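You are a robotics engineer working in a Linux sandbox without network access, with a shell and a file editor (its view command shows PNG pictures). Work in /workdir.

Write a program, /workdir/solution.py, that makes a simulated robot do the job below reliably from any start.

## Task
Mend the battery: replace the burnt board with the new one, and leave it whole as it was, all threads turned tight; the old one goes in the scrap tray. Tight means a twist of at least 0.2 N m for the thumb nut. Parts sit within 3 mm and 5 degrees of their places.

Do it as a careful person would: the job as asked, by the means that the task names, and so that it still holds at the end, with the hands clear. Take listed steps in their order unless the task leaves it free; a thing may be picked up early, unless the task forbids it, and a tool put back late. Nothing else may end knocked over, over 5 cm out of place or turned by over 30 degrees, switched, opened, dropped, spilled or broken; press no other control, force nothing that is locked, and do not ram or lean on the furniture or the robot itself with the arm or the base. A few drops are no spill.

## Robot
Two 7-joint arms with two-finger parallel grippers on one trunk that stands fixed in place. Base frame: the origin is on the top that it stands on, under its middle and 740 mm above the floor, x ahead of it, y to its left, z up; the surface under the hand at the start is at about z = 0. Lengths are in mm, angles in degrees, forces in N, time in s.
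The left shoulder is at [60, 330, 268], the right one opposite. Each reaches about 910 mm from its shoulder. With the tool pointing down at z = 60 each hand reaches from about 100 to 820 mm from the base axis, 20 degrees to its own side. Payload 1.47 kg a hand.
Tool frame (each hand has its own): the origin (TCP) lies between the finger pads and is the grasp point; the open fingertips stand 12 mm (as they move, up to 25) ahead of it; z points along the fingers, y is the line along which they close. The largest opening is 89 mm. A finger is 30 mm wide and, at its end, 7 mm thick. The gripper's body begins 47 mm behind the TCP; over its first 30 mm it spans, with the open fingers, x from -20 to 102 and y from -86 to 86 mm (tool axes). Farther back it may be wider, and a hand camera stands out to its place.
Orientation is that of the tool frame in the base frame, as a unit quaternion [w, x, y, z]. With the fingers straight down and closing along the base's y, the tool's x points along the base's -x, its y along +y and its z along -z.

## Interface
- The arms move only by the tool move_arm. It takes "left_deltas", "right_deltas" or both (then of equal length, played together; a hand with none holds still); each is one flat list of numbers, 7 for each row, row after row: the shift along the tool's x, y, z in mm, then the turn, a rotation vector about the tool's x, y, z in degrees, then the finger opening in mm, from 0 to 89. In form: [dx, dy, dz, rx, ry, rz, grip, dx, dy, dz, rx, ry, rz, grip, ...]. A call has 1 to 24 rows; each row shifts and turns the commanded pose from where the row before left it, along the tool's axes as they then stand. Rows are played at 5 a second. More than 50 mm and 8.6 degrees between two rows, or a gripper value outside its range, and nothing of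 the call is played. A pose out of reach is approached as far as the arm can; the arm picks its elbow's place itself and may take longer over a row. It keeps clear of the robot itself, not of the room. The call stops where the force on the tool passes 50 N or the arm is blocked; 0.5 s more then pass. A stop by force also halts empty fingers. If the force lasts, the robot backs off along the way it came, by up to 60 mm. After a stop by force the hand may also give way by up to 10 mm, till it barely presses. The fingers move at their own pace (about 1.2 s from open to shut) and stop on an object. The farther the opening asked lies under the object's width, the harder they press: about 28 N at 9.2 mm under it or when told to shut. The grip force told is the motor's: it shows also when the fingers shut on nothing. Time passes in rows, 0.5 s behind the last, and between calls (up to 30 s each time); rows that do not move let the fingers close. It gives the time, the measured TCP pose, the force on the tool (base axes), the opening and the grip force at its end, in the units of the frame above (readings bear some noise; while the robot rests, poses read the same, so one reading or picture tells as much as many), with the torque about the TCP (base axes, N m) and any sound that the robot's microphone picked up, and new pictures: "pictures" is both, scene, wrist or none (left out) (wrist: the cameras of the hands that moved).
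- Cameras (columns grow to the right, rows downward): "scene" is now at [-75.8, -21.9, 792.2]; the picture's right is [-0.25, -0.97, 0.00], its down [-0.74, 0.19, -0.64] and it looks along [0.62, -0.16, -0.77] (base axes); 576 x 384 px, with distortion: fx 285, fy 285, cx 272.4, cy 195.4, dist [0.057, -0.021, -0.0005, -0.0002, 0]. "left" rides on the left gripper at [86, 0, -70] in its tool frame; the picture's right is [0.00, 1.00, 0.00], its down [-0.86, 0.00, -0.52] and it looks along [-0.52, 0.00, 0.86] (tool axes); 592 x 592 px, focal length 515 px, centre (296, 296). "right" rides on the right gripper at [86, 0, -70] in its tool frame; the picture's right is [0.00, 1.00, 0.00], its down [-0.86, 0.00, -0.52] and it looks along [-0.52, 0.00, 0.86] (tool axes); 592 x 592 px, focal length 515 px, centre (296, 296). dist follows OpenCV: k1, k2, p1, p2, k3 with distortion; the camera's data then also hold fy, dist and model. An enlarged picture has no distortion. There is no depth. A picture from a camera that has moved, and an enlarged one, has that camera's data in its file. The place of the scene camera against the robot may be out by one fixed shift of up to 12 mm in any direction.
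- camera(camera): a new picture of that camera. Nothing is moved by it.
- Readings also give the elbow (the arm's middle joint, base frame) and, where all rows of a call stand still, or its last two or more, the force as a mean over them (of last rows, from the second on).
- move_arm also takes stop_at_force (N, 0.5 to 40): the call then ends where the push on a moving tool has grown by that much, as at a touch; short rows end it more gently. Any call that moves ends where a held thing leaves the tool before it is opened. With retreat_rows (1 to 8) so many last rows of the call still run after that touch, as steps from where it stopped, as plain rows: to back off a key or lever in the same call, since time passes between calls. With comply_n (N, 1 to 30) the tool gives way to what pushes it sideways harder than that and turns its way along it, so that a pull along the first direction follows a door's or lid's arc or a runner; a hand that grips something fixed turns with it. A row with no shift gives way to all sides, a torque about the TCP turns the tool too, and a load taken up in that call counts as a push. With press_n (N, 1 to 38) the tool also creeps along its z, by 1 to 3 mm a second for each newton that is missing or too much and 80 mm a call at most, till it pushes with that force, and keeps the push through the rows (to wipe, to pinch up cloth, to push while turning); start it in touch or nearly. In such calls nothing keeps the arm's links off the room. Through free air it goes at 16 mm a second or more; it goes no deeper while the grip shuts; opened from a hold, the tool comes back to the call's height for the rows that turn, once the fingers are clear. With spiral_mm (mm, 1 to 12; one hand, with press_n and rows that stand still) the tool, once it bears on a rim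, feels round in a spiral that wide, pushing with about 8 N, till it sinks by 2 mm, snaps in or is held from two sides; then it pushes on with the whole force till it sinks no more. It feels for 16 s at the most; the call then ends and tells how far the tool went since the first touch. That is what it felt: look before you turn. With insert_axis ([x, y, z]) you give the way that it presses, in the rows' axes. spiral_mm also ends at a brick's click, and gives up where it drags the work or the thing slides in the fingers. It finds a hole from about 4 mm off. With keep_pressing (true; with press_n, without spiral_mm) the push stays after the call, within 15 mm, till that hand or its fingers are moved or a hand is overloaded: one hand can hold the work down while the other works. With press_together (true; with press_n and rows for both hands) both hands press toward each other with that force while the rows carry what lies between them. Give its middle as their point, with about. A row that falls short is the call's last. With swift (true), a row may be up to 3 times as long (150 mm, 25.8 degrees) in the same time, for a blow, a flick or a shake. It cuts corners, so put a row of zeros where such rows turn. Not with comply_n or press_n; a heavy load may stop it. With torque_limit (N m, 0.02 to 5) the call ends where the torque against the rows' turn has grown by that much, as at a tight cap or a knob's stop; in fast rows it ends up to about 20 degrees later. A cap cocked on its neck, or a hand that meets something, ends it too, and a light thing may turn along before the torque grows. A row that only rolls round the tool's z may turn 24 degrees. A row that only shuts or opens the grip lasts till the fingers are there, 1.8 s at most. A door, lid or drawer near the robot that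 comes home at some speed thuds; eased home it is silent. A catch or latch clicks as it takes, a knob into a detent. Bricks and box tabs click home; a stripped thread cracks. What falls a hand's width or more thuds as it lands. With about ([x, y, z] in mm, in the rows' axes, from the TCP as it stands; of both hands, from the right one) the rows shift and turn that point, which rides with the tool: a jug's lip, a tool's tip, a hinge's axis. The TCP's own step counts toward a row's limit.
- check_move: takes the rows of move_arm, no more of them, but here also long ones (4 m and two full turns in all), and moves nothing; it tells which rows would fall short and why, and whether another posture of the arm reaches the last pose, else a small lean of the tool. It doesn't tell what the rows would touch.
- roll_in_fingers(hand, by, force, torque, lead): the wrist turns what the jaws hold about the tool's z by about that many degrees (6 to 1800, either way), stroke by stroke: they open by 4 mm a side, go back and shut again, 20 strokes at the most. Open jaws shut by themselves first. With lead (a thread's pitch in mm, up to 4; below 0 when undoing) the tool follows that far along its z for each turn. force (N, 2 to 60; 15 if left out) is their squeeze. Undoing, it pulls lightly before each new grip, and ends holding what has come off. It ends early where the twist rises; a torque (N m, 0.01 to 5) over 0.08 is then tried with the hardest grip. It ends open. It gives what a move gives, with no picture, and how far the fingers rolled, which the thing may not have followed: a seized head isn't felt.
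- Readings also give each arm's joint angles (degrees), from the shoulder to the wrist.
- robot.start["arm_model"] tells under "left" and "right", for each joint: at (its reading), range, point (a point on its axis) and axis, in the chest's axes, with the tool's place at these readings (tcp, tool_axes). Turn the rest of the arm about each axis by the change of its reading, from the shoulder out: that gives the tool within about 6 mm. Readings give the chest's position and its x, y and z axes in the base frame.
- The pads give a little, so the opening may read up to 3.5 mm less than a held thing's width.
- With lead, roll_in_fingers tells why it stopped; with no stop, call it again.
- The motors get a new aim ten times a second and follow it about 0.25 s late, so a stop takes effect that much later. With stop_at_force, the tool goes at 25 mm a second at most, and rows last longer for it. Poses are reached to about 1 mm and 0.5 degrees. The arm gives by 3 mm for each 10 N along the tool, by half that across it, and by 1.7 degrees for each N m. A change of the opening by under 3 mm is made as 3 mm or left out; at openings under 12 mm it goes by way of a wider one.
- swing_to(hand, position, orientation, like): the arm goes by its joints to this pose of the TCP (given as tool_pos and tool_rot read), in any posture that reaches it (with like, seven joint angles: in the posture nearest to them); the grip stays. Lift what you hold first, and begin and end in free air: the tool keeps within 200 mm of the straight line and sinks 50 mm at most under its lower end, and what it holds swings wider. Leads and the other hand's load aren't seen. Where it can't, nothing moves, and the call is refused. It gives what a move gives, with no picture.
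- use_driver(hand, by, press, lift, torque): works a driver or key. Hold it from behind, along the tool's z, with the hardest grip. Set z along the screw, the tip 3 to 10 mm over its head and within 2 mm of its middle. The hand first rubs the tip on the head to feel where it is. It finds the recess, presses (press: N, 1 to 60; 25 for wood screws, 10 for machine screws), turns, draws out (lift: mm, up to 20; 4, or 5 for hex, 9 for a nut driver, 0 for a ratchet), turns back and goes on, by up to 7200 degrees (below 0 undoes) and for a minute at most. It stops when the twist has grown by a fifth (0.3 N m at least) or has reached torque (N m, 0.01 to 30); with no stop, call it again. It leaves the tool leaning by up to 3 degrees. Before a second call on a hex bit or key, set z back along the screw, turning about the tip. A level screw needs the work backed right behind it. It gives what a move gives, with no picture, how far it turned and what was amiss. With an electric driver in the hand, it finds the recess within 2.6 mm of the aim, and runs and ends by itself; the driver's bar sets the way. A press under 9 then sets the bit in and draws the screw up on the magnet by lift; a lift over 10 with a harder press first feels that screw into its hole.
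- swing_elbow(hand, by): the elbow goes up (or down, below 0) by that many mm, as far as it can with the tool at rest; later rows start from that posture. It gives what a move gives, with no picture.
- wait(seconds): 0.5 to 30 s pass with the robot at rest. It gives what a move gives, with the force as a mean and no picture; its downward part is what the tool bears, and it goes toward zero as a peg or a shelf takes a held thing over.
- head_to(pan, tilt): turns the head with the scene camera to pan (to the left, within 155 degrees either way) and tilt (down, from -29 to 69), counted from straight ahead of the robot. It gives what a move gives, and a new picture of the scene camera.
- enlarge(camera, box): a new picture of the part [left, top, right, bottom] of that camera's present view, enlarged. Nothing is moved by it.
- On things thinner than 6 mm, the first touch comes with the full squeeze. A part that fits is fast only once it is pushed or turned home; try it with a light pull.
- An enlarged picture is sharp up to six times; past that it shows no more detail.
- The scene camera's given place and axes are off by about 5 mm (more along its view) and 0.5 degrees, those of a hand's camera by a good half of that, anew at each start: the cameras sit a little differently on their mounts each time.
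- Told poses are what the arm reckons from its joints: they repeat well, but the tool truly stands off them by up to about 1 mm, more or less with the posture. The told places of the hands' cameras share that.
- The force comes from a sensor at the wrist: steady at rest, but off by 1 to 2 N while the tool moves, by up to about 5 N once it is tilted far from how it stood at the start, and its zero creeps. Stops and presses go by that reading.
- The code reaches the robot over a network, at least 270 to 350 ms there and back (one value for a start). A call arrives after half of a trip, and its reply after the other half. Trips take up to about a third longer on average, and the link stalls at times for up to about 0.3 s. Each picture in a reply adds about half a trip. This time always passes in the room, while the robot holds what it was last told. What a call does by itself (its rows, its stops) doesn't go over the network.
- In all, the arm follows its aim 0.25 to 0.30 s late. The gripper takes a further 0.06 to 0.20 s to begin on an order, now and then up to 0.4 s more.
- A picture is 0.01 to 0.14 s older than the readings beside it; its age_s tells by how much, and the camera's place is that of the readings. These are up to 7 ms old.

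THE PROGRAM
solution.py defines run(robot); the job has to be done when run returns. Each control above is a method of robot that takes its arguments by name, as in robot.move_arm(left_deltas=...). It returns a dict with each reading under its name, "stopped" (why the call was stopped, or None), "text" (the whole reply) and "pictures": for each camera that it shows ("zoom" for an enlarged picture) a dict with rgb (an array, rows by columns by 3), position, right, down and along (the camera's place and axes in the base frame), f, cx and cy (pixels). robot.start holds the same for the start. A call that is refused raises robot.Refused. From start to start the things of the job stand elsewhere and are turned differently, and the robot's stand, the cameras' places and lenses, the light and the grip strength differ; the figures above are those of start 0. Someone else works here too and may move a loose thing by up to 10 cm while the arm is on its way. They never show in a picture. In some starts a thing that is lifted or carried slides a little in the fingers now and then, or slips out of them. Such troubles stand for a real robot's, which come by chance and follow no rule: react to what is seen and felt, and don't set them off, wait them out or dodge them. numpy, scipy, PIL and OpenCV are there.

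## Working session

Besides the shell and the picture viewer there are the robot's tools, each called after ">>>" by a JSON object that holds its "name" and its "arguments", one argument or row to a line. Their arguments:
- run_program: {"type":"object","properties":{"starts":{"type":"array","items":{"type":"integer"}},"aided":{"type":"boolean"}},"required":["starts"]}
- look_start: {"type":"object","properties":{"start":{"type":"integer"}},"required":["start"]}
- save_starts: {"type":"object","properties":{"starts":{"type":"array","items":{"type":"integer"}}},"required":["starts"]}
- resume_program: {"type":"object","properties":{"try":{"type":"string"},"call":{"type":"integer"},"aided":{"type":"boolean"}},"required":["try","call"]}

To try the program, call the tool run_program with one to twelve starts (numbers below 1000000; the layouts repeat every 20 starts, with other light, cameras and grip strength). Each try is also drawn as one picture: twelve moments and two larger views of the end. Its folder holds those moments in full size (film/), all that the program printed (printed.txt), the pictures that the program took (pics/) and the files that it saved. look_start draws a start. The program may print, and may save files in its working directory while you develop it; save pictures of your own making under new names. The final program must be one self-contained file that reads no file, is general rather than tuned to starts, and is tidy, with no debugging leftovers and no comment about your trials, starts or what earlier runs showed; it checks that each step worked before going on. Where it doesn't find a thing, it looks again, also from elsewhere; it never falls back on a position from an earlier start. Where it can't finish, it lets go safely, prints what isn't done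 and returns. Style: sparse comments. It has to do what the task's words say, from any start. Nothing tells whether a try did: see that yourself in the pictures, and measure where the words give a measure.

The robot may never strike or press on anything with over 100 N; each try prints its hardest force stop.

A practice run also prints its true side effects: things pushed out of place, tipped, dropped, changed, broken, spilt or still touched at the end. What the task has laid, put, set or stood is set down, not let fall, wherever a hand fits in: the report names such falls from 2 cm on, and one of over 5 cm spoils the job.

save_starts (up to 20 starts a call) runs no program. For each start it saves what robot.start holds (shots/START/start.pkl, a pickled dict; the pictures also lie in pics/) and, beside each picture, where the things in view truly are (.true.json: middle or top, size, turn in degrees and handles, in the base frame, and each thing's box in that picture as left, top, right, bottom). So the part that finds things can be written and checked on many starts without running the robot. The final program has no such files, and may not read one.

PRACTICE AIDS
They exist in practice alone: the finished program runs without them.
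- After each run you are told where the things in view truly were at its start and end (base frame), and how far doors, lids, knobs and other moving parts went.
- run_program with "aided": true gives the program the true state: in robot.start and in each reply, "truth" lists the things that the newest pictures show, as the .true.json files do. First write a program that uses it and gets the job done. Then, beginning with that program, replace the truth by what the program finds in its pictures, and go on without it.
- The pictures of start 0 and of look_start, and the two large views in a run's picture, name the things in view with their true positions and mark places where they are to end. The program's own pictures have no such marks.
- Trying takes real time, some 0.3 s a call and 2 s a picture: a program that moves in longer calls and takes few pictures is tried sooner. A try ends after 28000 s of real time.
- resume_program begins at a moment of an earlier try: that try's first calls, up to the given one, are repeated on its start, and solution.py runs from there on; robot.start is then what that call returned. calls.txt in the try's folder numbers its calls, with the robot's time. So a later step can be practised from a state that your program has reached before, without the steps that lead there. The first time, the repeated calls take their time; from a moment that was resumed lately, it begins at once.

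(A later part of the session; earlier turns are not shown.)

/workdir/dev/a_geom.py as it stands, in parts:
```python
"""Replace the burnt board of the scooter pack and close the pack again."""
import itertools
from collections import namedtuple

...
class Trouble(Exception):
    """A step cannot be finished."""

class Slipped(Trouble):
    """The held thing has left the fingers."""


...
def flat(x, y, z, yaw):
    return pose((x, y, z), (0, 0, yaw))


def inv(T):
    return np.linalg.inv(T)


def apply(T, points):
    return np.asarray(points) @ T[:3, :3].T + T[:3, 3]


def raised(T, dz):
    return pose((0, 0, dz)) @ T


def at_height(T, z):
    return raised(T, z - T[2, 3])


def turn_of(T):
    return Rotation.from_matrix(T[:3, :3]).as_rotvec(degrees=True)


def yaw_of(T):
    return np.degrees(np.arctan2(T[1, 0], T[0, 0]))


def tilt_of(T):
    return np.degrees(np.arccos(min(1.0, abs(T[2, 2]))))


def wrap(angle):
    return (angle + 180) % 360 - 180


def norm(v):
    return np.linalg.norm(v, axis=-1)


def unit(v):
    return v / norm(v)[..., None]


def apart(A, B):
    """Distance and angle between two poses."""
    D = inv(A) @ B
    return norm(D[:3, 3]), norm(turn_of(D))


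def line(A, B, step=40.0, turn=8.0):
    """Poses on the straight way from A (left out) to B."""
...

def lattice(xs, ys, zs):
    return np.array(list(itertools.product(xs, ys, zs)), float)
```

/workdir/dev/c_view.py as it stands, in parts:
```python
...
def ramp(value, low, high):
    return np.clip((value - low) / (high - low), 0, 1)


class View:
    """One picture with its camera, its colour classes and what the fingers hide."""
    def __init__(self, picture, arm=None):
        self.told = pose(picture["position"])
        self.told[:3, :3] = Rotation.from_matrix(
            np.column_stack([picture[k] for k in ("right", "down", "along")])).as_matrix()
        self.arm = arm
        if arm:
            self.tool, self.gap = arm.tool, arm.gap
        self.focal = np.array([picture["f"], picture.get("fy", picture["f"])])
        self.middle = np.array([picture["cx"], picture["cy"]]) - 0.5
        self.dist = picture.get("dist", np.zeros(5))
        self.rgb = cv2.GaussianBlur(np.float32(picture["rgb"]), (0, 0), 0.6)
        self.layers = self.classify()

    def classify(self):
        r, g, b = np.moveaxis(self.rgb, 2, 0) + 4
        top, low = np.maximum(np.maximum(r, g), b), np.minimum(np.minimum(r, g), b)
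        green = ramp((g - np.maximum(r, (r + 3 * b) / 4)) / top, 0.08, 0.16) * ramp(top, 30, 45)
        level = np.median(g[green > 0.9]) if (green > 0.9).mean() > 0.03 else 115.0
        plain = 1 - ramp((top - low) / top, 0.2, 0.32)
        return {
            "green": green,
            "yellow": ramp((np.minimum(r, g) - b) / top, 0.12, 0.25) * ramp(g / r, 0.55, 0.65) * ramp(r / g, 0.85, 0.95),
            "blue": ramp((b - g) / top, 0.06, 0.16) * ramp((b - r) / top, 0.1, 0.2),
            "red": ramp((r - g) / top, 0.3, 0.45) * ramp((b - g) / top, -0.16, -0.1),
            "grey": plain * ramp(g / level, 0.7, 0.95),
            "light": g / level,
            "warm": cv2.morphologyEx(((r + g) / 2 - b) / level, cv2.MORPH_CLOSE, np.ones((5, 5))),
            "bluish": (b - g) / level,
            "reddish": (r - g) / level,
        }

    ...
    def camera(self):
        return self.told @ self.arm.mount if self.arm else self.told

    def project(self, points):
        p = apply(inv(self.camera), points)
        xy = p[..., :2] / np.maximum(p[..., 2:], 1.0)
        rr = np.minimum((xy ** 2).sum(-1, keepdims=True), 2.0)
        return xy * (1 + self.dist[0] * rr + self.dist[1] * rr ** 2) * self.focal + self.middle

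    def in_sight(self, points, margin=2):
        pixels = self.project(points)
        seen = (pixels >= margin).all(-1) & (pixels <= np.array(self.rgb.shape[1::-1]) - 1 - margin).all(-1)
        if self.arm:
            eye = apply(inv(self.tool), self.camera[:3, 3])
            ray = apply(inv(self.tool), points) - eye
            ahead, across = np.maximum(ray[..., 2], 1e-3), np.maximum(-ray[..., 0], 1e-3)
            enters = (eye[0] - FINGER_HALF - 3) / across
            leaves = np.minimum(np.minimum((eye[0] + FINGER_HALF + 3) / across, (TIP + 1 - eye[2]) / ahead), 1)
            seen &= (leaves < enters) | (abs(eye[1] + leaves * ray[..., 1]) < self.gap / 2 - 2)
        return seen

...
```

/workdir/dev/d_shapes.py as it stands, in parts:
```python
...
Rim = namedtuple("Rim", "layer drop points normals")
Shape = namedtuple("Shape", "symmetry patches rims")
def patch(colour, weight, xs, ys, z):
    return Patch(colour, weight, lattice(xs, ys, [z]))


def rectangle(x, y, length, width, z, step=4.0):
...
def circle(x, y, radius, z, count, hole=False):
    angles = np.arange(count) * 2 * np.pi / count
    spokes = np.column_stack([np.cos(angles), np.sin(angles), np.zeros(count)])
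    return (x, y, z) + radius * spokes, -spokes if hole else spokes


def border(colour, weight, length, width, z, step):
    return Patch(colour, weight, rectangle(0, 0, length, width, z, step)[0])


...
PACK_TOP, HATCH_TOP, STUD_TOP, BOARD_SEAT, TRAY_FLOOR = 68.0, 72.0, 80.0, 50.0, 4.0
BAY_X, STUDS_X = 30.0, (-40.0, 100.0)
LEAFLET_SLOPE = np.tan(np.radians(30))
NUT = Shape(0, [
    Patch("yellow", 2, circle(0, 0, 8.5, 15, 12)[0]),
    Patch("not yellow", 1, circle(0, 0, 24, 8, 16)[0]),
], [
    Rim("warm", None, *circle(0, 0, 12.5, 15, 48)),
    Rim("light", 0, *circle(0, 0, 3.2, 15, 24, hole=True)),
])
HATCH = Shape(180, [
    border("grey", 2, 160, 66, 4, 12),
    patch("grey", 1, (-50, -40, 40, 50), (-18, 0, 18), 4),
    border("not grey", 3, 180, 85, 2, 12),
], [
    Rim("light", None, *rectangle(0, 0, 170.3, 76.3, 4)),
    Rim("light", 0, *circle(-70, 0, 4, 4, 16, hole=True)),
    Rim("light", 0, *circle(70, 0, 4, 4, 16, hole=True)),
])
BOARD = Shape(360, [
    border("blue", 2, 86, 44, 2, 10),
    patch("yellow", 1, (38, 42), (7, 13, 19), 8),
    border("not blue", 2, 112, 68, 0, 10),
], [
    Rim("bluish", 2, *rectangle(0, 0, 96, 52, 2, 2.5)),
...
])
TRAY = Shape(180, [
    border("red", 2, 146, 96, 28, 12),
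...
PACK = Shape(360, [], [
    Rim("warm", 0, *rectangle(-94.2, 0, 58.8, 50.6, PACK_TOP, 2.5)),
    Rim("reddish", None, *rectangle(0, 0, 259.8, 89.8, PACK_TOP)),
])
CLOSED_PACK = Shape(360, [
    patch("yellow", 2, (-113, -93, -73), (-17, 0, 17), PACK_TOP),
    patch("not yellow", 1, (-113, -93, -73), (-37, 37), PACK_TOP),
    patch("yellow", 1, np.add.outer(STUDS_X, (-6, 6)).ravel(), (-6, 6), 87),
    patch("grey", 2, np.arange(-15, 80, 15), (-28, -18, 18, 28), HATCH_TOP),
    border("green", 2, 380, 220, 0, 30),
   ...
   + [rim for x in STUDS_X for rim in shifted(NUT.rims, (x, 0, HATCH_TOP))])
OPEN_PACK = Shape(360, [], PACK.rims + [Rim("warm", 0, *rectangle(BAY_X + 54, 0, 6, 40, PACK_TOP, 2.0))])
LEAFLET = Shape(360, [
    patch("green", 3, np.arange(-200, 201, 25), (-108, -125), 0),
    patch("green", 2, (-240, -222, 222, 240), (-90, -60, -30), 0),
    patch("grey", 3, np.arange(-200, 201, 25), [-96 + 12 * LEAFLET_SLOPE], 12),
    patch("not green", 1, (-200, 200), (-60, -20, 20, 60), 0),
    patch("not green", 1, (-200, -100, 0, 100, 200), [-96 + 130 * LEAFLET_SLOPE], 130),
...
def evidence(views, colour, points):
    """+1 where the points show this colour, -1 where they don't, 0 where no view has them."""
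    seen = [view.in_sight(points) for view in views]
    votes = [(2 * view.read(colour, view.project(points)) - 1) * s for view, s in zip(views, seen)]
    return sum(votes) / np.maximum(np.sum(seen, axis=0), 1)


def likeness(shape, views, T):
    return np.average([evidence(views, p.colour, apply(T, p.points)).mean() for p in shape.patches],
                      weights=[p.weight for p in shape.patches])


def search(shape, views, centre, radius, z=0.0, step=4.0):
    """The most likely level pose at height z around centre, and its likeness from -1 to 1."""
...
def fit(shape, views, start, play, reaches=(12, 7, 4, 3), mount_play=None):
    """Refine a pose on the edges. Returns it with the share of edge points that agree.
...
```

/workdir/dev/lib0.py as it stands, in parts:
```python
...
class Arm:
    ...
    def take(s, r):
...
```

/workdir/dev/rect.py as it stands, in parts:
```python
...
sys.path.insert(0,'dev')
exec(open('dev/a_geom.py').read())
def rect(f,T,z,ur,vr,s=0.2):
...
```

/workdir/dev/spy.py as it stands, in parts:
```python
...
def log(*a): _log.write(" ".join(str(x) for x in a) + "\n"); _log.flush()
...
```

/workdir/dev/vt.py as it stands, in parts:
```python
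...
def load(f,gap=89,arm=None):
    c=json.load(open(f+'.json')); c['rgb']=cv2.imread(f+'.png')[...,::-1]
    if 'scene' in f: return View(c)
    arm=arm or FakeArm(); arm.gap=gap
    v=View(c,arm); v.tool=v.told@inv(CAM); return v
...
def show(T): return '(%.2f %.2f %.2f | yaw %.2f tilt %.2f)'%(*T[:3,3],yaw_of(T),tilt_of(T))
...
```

```bash
cd /workdir; python3 - <<'E'
s=open('dev/a_geom.py').read()
s=s.replace('''class Slipped(Trouble):
    """The held thing has left the fingers."""
''','''class Missing(Trouble):
    """A thing is not where it was thought to be."""

    def __init__(self, thing):
        super().__init__(f"the {thing.name} is not to be found")
        self.thing = thing
''')
s=s.replace('''def at_height(T, z):''','''def backed(T, distance):
    return T @ pose((0, 0, -distance))


def at_height(T, z):''')
s=s.replace('''def lattice(xs''','''def through(start, stations):
    return [T for A, B in zip([start] + stations, stations) for T in line(A, B) if max(apart(A, B)) > 0.01]


def lattice(xs''')
s=s.replace('import itertools\n','import copy\nimport itertools\n')
open('dev/a_geom.py','w').write(s)

s=open('dev/c_view.py').read()
s=s.replace("plain * ramp(g / level, 0.7, 0.95)","plain * ramp(g / level, 0.8, 1.0)")
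s=s.replace('''        self.layers = self.classify()
''','''        self.layers = self.classify()
        self.layers["covered"] = np.zeros(self.rgb.shape[:2], np.float32)
''')
s=s.replace('''    def in_sight(self, points, margin=2):''','''    def behind(self, points):
        """This view without what the body spanned by the points covers."""
        view = copy.copy(self)
        view.layers = dict(self.layers, covered=self.layers["covered"].copy())
        if apply(inv(self.camera), points)[:, 2].min() > 10:
            outline = cv2.convexHull(np.int32(self.project(points)))
            cv2.fillConvexPoly(view.layers["covered"], outline, 1.0)
            cv2.polylines(view.layers["covered"], [outline], True, 1.0, 8)
        return view

    def in_sight(self, points, margin=2):''')
s=s.replace('''        if self.arm:
            eye =''','''        seen &= self.read("covered", pixels) < 0.5
        if self.arm:
            eye =''')
open('dev/c_view.py','w').write(s)

s=open('dev/d_shapes.py').read()
s=s.replace('''    Rim("warm", None, *circle(0, 0, 12.5, 15, 48)),
    Rim("light", 0, *circle(0, 0, 3.2, 15, 24, hole=True)),
])
''','''    Rim("warm", None, *circle(0, 0, 12.3, 15, 48)),
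    Rim("light", 0, *circle(0, 0, 3.2, 15, 24, hole=True)),
])
HELD_NUT = NUT._replace(rims=[Rim("warm", 0, *circle(0, 0, 12.0, 15, 48)), NUT.rims[1]])
''')
s=s.replace('''TRAY = Shape(180''','''NEW_BOARD = BOARD._replace(patches=BOARD.patches + [
    patch("grey", 0.7, (-10, 0, 10), (-5.2, -1.7, 1.7, 5.2), 16), border("not red", 0.7, 124, 80, 0, 20)])
BURNT_BOARD = BOARD._replace(patches=BOARD.patches + [patch("not grey", 0.7, (-10, 0, 10), (-5.2, 1.7, 5.2), 16)])
TRAY = Shape(180''')
s=s.replace('rectangle(BAY_X + 54, 0, 6, 40, PACK_TOP, 2.0)','rectangle(BAY_X + 54, 0, 6.4, 40.3, PACK_TOP, 2.0)')
s=s.replace("circle(-70, 0, 4, 4,","circle(-70, 0, 3.9, 4,").replace("circle(70, 0, 4, 4,","circle(70, 0, 3.9, 4,")
open('dev/d_shapes.py','w').write(s)
E
cat > dev/b_arm.py <<'E'
# ---------------------------------------------------------------- arms

TIP = 24.5  # fingertips ahead of the TCP at a narrow opening
FINGER_HALF = 15.0
WRIST_BACK, WRIST_OFFSET = 247.0, 76.0
REACH = (135.0, 643.0)  # from the shoulder to the wrist centre
ROLL_STEP = 23.9
WIDE = 89.0


def grip_pose(turn, height, lean=0.0):
    """Tool pose in a thing's frame, with the fingers' lowest edge at this height."""
    corner = FINGER_HALF * np.sin(np.radians(lean))
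    return backed(pose(turn=(0, 0, turn)) @ pose((corner, 0, height + abs(corner)), (180, 0, 0))
                  @ pose(turn=(0, lean, 0)), TIP)


class Arm:
    """One arm. `tool` is its measured pose, `aim` the commanded one, `grip` how it holds `held`."""

    def __init__(self, robot, side):
        self.robot, self.side = robot, side
        self.sign = 1 if side == "left" else -1
        self.shoulder = np.add(robot.start["chest position"], robot.start["arm_model"][side]["point"][0])
        self.mount = np.eye(4)
        self.held = self.grip = None
        self.read(robot.start)
        self.aim, self.opening = self.tool, WIDE

    def read(self, reply):
        w, x, y, z = reply[self.side + "_tool_rot"]
        self.tool = pose(reply[self.side + "_tool_pos"], Rotation.from_quat([x, y, z, w]).as_rotvec(degrees=True))
        self.force = np.array(reply[self.side + "_force"])
        self.twist = reply[self.side + "_moment"][2]
        self.gap = reply[self.side + "_finger_gap"]
        self.joints = reply[self.side + "_joint angles"]
        if self.held:
            thing = self.held
            thing.pose = self.tool @ inv(self.grip.pose)
            if self.gap < self.grip.width - 4:
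                self.held = None
                raise Missing(thing)

    def look(self):
        reply = self.robot.camera(camera=self.side)
        self.read(reply)
        return View(reply["pictures"][self.side], self)

    def outward(self, p, axis):
        v = p - WRIST_BACK * axis - self.shoulder
        return unit(v - (v @ axis) * axis)

    def stretch(self, T):
        p, axis = T[:3, 3], T[:3, 2]
        return norm(p - WRIST_BACK * axis - WRIST_OFFSET * self.outward(p, axis) - self.shoulder)

    def roll(self, T):
        """Angle of the last joint about the tool's z, with the elbow up."""
        out = self.outward(T[:3, 3], T[:3, 2])
        return np.degrees(np.arctan2(np.cross(out, T[:3, 0]) @ T[:3, 2], out @ T[:3, 0]))

    def present_roll(self):
        joint = -self.sign * self.joints[6]
        return joint + wrap(self.roll(self.aim) - joint)

    def posed(self, p, roll, axis=-Z):
        p = np.asarray(p, float)
        out = self.outward(p, axis)
        T = pose(p)
        T[:3, :3] = np.column_stack([out, np.cross(axis, out), axis])
        return T @ pose(turn=(0, 0, roll))

    def sweep(self, start, roll, goal, bend):
        """Stations that keep the last joint within its range; with bend 1 they circle the shoulder."""
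        a, b = start[:3, 3] - self.shoulder, goal[:3, 3] - self.shoulder
        bearing = np.arctan2(a[1], a[0])
        swing = np.radians(wrap(np.degrees(np.arctan2(b[1], b[0]) - bearing)))
        count = int(np.clip(max(norm(b - a) / 70, abs(self.roll(goal) - roll) / 32), 0, 7)) + 1
        stations = []
        for t in np.arange(1, count + 1) / count:
            straight = a + t * (b - a)
            radius, angle = (1 - t) * norm(a[:2]) + t * norm(b[:2]), bearing + t * swing
            circling = np.array([radius * np.cos(angle), radius * np.sin(angle), straight[2]])
            stations.append(self.posed(self.shoulder + straight + bend * (circling - straight),
                                       (1 - t) * roll + t * self.roll(goal),
                                       unit((1 - t) * start[:3, 2] + t * goal[:3, 2])))
        return stations

    def rows(self, poses, openings):
        rows = []
        for last, T, opening in zip([self.aim] + poses, poses, openings):
            D = inv(last) @ T
            rows += [*D[:3, 3], *turn_of(D), opening]
        return {self.side + "_deltas": [round(float(v), 4) for v in rows]}

    def can_follow(self, stations):
        picks = np.unique(np.linspace(0, len(stations) - 1, 24).round().astype(int))
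        try:
            reply = self.robot.check_move(**self.rows([stations[i] for i in picks], [self.opening] * 24))
        except self.robot.Refused:
            return False
        return "fall short" not in reply["text"]

    def play(self, poses, openings=None, **options):
        """Follow the poses, one a row. Returns why the arm stopped early, or None."""
        openings = openings or [self.opening] * len(poses)
        for i in range(0, len(poses), 24):
            part = poses[i:i + 24]
            reply = self.robot.move_arm(**self.rows(part, openings[i:]), **options)
            self.aim, self.opening = part[-1], openings[i + len(part) - 1]
            stopped = reply["stopped"]
            try:
                self.read(reply)
            finally:
                if not stopped and apart(self.tool, self.aim)[0] > 12:
                    stopped = "it fell short"
                if stopped:
                    self.aim = self.tool
            if stopped:
                return stopped
        return None

    def follow(self, stations):
        """Pass the stations in free air and come to rest at the last."""
        stopped = self.play(through(self.aim, stations) + stations[-1:])
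        if stopped:
            self.rest()
            raise Trouble(f"the {self.side} arm was stopped ({stopped})")

    def feel(self, T, step=1.5, force=4):
        """Move to T in short rows. Returns whether a touch ended it."""
        return bool(self.play(line(self.aim, T, step), stop_at_force=force))

    def rest(self, rows=2):
        self.play([self.aim] * rows)

    def fingers(self, opening):
        self.opening = opening
        self.rest(1)


E
cat > dev/e_bench.py <<'E'
# ---------------------------------------------------------------- the bench and what is on it

Grip = namedtuple("Grip", "cost pose width")
NUT_GRIPS = [Grip(0, grip_pose(turn, 2.5), 25.2) for turn in range(0, 360, 30)]
HATCH_GRIPS = [Grip(0, grip_pose(turn, 6), 11.9) for turn in (0, 180)]
BOARD_GRIPS = [Grip(abs(lean) / 10 + cost, grip_pose(turn, 4, lean), width)
               for turn, width, cost in ((0, 18.0, 0), (180, 18.0, 0), (90, 29.0, 2), (270, 29.0, 2))
               for lean in (0, -15, 15, -25, 25, 35)]

HAND = np.vstack([lattice((-20, 20), (-50, 50), [-25]), lattice((-20, 20), (-86, 86), (-47, -77)),
                  lattice((50, 75, 102), (-35, 0, 35), (-47, -80, -110))]
                 + [circle(0, 0, 48, z, 8)[0] for z in range(-77, -300, -40)])
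FINGERS = lattice((-FINGER_HALF, FINGER_HALF), (-60, -30, 0, 30, 60), [TIP])
CELL = 10.0
GROUND = lattice(np.arange(-300, 1200, CELL), np.arange(-900, 900, CELL), [0]).reshape(150, 180, 3)


class Thing:
    def __init__(self, name, shape, size, grips=(), held_shape=None):
        self.name, self.shape, self.grips = name, shape, grips
        self.held_shape = held_shape or shape
        self.half = np.array(size) / 2
        self.hull = lattice(np.linspace(-1, 1, 5), (-1, 0, 1), (0, 2)) * self.half
        self.pose = None

    def distance(self, points):
        excess = abs(apply(inv(self.pose), points) - Z * self.half[2]) - self.half
        return norm(np.maximum(excess, 0)) + np.minimum(excess.max(-1), 0)

    def adopt(self, T):
        """Take a measured pose; of the poses that look alike, the one nearest to the last."""
        if self.pose is not None:
            change, symmetry = wrap(yaw_of(self.pose) - yaw_of(T)), self.shape.symmetry
            T = T @ pose(turn=(0, 0, round(change / symmetry) * symmetry if symmetry else change))
        self.pose = T


class Leaflet(Thing):
    def distance(self, points):
        x, y, z = np.moveaxis(apply(inv(self.pose), points), -1, 0)
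        front = (z * LEAFLET_SLOPE - self.half[1] - y) / np.hypot(1, LEAFLET_SLOPE)
        return np.max([front, abs(x) - self.half[0], y - self.half[1], z - 2 * self.half[2]], axis=0) - 10


class Goal(namedtuple("Goal", "cost base local")):
    """A place for a thing, in the frame of its base; without a base it is on the bench."""

    @property
    def pose(self):
        return self.base.pose @ self.local if self.base else self.local


class Bench:
    def __init__(self, arms):
        self.arms = arms
        self.pack = Thing("pack", CLOSED_PACK, (280, 104, STUD_TOP))
        self.tray = Thing("scrap tray", TRAY, (160, 110, 30))
        self.leaflet = Leaflet("leaflet", LEAFLET, (420, 193, 265))
        self.hatch = Thing("hatch", HATCH, (170, 76, 21), HATCH_GRIPS)
        self.nuts = [Thing("thumb nut", NUT, (26, 26, 15), NUT_GRIPS, HELD_NUT) for _ in STUDS_X]
        self.old = Thing("burnt board", BURNT_BOARD, (96, 52, 16), BOARD_GRIPS)
        self.new = Thing("new board", NEW_BOARD, (96, 52, 16), BOARD_GRIPS)
        self.things = [self.pack, self.tray, self.leaflet, self.hatch, self.old, self.new] + self.nuts
        self.free = np.zeros(GROUND.shape[:2], bool)
        self.back = np.inf

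    def map(self, views):
        """Note the bare mat, and the bench's back edge, where its frame stands."""
        for view in views:
            self.free |= evidence([view], "green", GROUND) > 0.5
        if self.pack.pose is not None:
            parts = ndimage.label(ndimage.binary_opening(self.free))[0]
            near = parts[(self.pack.distance(GROUND) < 120) & (parts > 0)]
            self.back = apply(inv(self.pack.pose), GROUND[np.isin(parts, near)])[:, 1].max(initial=200)

    def to_back(self, points):
        return self.back - apply(inv(self.pack.pose), points)[..., 1]

    def to_things(self, points, without=None):
        return np.min([t.distance(points) for t in self.things if t is not without and t.pose is not None], axis=0)

    def to_robot(self, points):
        posts = [np.zeros(2)] + [arm.shoulder[:2] for arm in self.arms]
        return np.min([norm(points[..., :2] - post) - 65 for post in posts], axis=0)

    def room(self, points, without=None):
        return min(points[..., 2].min(), self.to_things(points, without).min(), self.to_back(points).min())

    def level_under(self, T):
        """Height of the surface that a thing seen at T lies on."""
        x, y, z = apply(inv(self.pack.pose), T[:3, 3])
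        if abs(x) < 135 and abs(y) < 50:
            return min((BOARD_SEAT, PACK_TOP, HATCH_TOP, STUD_TOP), key=lambda level: abs(level - z))
        in_tray = self.tray.pose is not None and self.tray.distance(at_height(T, 15)[:3, 3]) < -5
        return TRAY_FLOOR if in_tray else 0.0

    def spots(self, thing, count=24):
        """Bare places on the mat for a thing, the ones near the pack first."""
        spare = np.minimum(self.to_things(GROUND + 5 * Z, thing), self.to_robot(GROUND) - 10) - 40
        spare = np.minimum(spare, CELL * ndimage.distance_transform_edt(self.free) - 25)
        cells = GROUND[::3, ::3][spare[::3, ::3] > thing.half[1]]
        goals = []
        for p in cells[np.argsort(norm(cells - self.pack.pose[:3, 3]))]:
            for yaw in range(0, 360, 30):
                T = flat(*p, yaw + yaw_of(self.pack.pose))
                i, j = np.rint((apply(T, thing.hull) - GROUND[0, 0]) / CELL).astype(int)[:, :2].T
                if (spare.take(i * spare.shape[1] + j, mode="clip") > 0).all():
                    goals.append(Goal(norm(p - self.pack.pose[:3, 3]) / 100, None, T))
            if len(goals) > 12 * count:
                break
        return goals

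    def strain(self, arm, T, thing=None):
        """How awkward a tool pose is for the arm; infinite where it is out of the question."""
        stretch, roll = arm.stretch(T), abs(arm.roll(T))
        if not REACH[0] < stretch < REACH[1] or roll > 168:
            return np.inf
        hand = apply(T, HAND)
        room = self.room(hand, thing)
        if room < 6:
            return np.inf
        return (max(0, 190 - stretch, stretch - 600) + max(0, roll - 120) + 2 * max(0, 25 - room)
                + max(0, 30 - self.to_robot(hand).min())) / 15

    def routes(self, arm, start, roll, goal, load=None, grip=None):
        """Ways from start to goal that keep the hand and its load off everything known, the lowest first."""
        body = np.vstack([HAND, FINGERS] + ([apply(inv(grip.pose), load.hull)] if load else []))
        margin = min(20, *[self.room(apply(T, body), load) - 1 for T in (start, goal)])
        least = min(REACH[0], arm.stretch(start) - 5)
        for z in sorted({max(start[2, 3], goal[2, 3], z) for z in (0, 150, 210, 270, 350)}):
            above = at_height(start, z), at_height(goal, z)
            for bend in (0.5, 0, 1):
                stations = [above[0]] + arm.sweep(above[0], roll, above[1], bend) + [goal]
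                poses = through(start, stations) or [goal]
                points = np.array([apply(T, body) for T in poses])
                if (all(least < arm.stretch(T) < REACH[1] for T in poses) and self.room(points, load) > margin
                        and (not load or self.to_robot(points[:, -len(load.hull):]).min() > 5)):
                    yield stations


E
cat > dev/f_job.py <<'E'
# ---------------------------------------------------------------- handling

HOVER = 70.0
TRIES = 8
LOOSE, LEVEL = (6, 6, 4, 4, 4, 6), (3, 3, 0.3, 0.1, 0.1, 3)
IN_FINGERS = (4, 1, 3, 1, 5, 1)  # along and about the axes of the tool
RELAY_COST = 4.0


class Handler:
    """Finds, takes, carries and sets down the loose things."""

    def __init__(self, robot):
        self.robot = robot
        self.arms = [Arm(robot, "left"), Arm(robot, "right")]
        self.bench = Bench(self.arms)
        self.main = self.parked = None

    # ---- moving

    def routes(self, arm, goal):
        return self.bench.routes(arm, arm.aim, arm.present_roll(), goal, arm.held, arm.grip)

    def route(self, arm, goal, onward=()):
        for stations in itertools.islice(self.routes(arm, goal), 0, 8, 2):
            if arm.can_follow(stations + list(onward)):
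                return stations
        return None

    def travel(self, arm, goal, onward=()):
        stations = self.route(arm, goal, onward)
        if stations:
            arm.follow(stations)
        return bool(stations)

    def use(self, arm):
        """Take the other arm out of this one's way."""
        idle, bench = self.arms[arm is self.arms[0]], self.bench
        if idle is self.parked:
            return
        busy = [apply(t.pose, t.hull) for t in (bench.pack, bench.tray, bench.new) if t.pose is not None]
        places = []
        for bearing in np.radians(np.arange(-60, 41, 10)) * idle.sign:
            p = np.array([*idle.shoulder[:2] + 290 * np.array([np.cos(bearing), np.sin(bearing)]), 470])
            distance = min(350, norm(np.vstack(busy)[:, :2] - p[:2]).min())
            places.append((max(0, 200 - bench.to_back(p)) * 10 - distance + 0.1 * norm(p - idle.aim[:3, 3]), p))
        for _, p in sorted(places, key=lambda place: place[0]):
            if self.travel(idle, idle.posed(p, np.clip(idle.present_roll(), -120, 120))):
                self.parked = idle
                return
        raise Trouble(f"the {idle.side} arm can't be taken out of the way")

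    # ---- looking

    def overview(self, point):
        x, y = point[:2]
        reply = self.robot.head_to(pan=float(np.degrees(np.arctan2(y, x + 90))),
                                   tilt=float(min(68, np.degrees(np.arctan2(780, np.hypot(x + 90, y))))))
        return View(reply["pictures"]["scene"])

    def look_round(self, arm):
        """Pictures to all sides from above where the hand is."""
        p, views = at_height(arm.aim, max(arm.aim[2, 3], 370))[:3, 3], []
        for roll in np.array((135, 45, -45, -135)) * np.sign(arm.present_roll() or 1):
            if arm.can_follow([arm.posed(p, arm.present_roll()), arm.posed(p, roll)]):
                arm.follow(arm.sweep(arm.aim, arm.present_roll(), arm.posed(p, roll), 0))
                views.append(self.past_load(arm, arm.look()))
        return views

    def past_load(self, arm, view):
        return view.behind(apply(arm.held.pose, arm.held.hull)) if arm.held else view

    def without_twins(self, thing, view):
        for other in self.bench.things:
            if other is not thing and other.pose is not None and other.grips is thing.grips and thing.grips:
                view = view.behind(apply(other.pose, other.hull))
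        return view

    def sight(self, thing, view, radius=45, levels=None):
        """Measure a thing near its last place in a hand camera's view. Returns whether it was seen."""
        views, found = [self.without_twins(thing, view)], []
        for z in levels or [thing.pose[2, 3]]:
            T, like = search(thing.shape, views, thing.pose[:2, 3], radius, z, max(2.5, radius / 60))
            if like < 0.25:
                continue
            T, agree = fit(thing.shape, views, T, LOOSE, (16, 10, 6, 4, 3))
            level = self.bench.level_under(T) if thing.grips else 0.0
            log("   sight", thing.name, z, "like %.2f" % like, show(T), "%.2f" % agree)  # dbg
            if tilt_of(T) < 3 and abs(T[2, 3] - level) < 4.5:
                T, agree = fit(thing.shape, views, flat(*T[:2, 3], level, yaw_of(T)), LEVEL)
            found.append((min(agree, likeness(thing.shape, views, T) + 0.25), T))
        quality, T = max(found, key=lambda f: f[0], default=(0, None))
        log("   seen", thing.name, "%.2f" % quality, T is not None and show(T))  # dbg
        if quality > 0.55:
            thing.adopt(T)
        return quality > 0.55

    def spot(self, thing, views):
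        """Place a thing roughly, anywhere on the bench. Returns whether it was seen."""
        views = [self.without_twins(thing, view) for view in views]
        step = min(8.0, max(4.0, thing.half[1] / 6))
        T, like = max((search(thing.shape, some, (420, 0), 640, 0.0, step)
                       for some in [views] + [[view] for view in views[:-1] if thing.shape.rims]),
                      key=lambda f: f[1])
        log("   spot", thing.name, "%.2f" % like, show(T))  # dbg
        if like > 0.55:
            thing.adopt(T)
        return like > 0.55

    def find(self, thing):
        """Look for a thing that has been moved or has fallen: from above, then from everywhere."""
        arm = self.arms[self.parked is self.arms[0]]
        levels = [0.0] + [BOARD_SEAT, HATCH_TOP] * bool(thing.grips)
        if not arm.held:
            arm.opening = WIDE
        arm.follow([raised(arm.aim, 40)])
        last = thing.pose[:3, 3]
        for z, turn in ((260, 0), (260, 120), (260, -120), (380, 0)):
            roll = np.clip(wrap(arm.present_roll() + turn), -140, 140)
            if not self.travel(arm, arm.posed([*last[:2], z], roll)) and turn:
                continue
            if self.sight(thing, self.past_load(arm, arm.look()), 220, levels):
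                return
        if self.spot(thing, [self.overview(last)]):
            return
        views = [view for hand in self.arms for view in self.look_round(hand)]
        if not self.spot(thing, views + [self.overview(last)]):
            raise Missing(thing)

    def check_pack(self, view, shape=PACK):
        T, agree = fit(shape, [view], self.bench.pack.pose, (0.7, 0.7, 0.2, 0.05, 0.05, 0.3), (7, 4, 3))
        log("   pack", show(T), "%.2f" % agree)  # dbg
        if agree > 0.6:
            self.bench.pack.pose = flat(*T[:3, 3], yaw_of(T))

    def check_grip(self, arm, view):
        """Measure how the held thing sits in the fingers."""
        thing, view = arm.held, copy.copy(view)
        view.gap = max(view.gap, 2 * thing.half[1] + 10) if not thing.shape.symmetry else view.gap
        frame = flat(0, 0, 0, yaw_of(arm.grip.pose))
        rims = [rim._replace(points=apply(inv(frame), rim.points), normals=apply(inv(frame), rim.normals))
                for rim in thing.held_shape.rims]
        found = []
        for slide in ((0, 0, 0), (4, 0, 0), (-4, 0, 0), (0, 0, -4), (0, -8, 0), (0, 8, 0)):
            start = arm.tool @ pose((slide[0], 0, -slide[2])) @ inv(arm.grip.pose) @ frame @ pose(turn=(0, slide[1], 0))
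            found.append(fit(Shape(0, [], rims), [view], start, IN_FINGERS, (16, 10, 6, 4, 3)))
            if found[-1][1] > 0.75:
                break
        T, agree = max(found, key=lambda f: f[1])
        log("   in hand", thing.name, (inv(frame) @ arm.grip.pose @ inv(arm.tool) @ T)[:3, 3], turn_of(inv(frame) @ arm.grip.pose @ inv(arm.tool) @ T), "%.2f" % agree, len(found))  # dbg
        if agree > 0.5:
            thing.pose = T @ inv(frame)
            arm.grip = arm.grip._replace(pose=inv(thing.pose) @ arm.tool)

    # ---- planning

    def effort(self, arm, thing, grip, place):
        T = place @ grip.pose
        strain = self.bench.strain(arm, T, thing)
        return strain if np.isinf(strain) else max(strain, self.bench.strain(arm, backed(T, HOVER), thing))

    def ranked(self, arm, thing, grip, goals):
        costs = [(goal.cost + self.effort(arm, thing, grip, goal.pose), goal) for goal in goals]
        return sorted((c for c in costs if np.isfinite(c[0])), key=lambda c: c[0])

    def plans(self, thing, goals, main):
        """Ways to bring a thing to a goal, straight or by way of the mat: (cost, arm, grip, goal)."""
        pack = self.bench.pack
        in_pack = pack.distance(thing.pose[:3, 3]) < 0
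        exact = goals[0].base is pack
        takes, ends, plans = [], [], []
        for arm, grip in itertools.product(self.arms, thing.grips):
            cost = grip.cost + self.effort(arm, thing, grip, thing.pose) + 2 * (arm is not main)
            if np.isfinite(cost) and (arm is main or not in_pack):
                takes.append((cost, arm, grip))
        takes = [t for arm in self.arms for t in sorted((t for t in takes if t[1] is arm), key=lambda t: t[0])[:12]]
        if goals[0].base is None:
            return sorted(((cost + more, arm, grip, goal) for cost, arm, grip in takes[::1 + len(takes) // 8]
                           for more, goal in self.ranked(arm, thing, grip, goals)[:3]), key=lambda p: p[0])
        for arm, grip in itertools.product(self.arms, thing.grips):
            if not exact or (arm is main and grip.cost == 0):
                for more, goal in self.ranked(arm, thing, grip, goals)[:2]:
                    ends.append((grip.cost + more + 2 * (arm is not main), arm, grip))
                    plans += [(cost + more, arm, grip, goal) for cost, a, g in takes if a is arm and g is grip]
        return sorted(plans, key=lambda p: p[0]), takes, sorted(ends, key=lambda e: e[0])[:4]
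E
```

```text
(no output)
```

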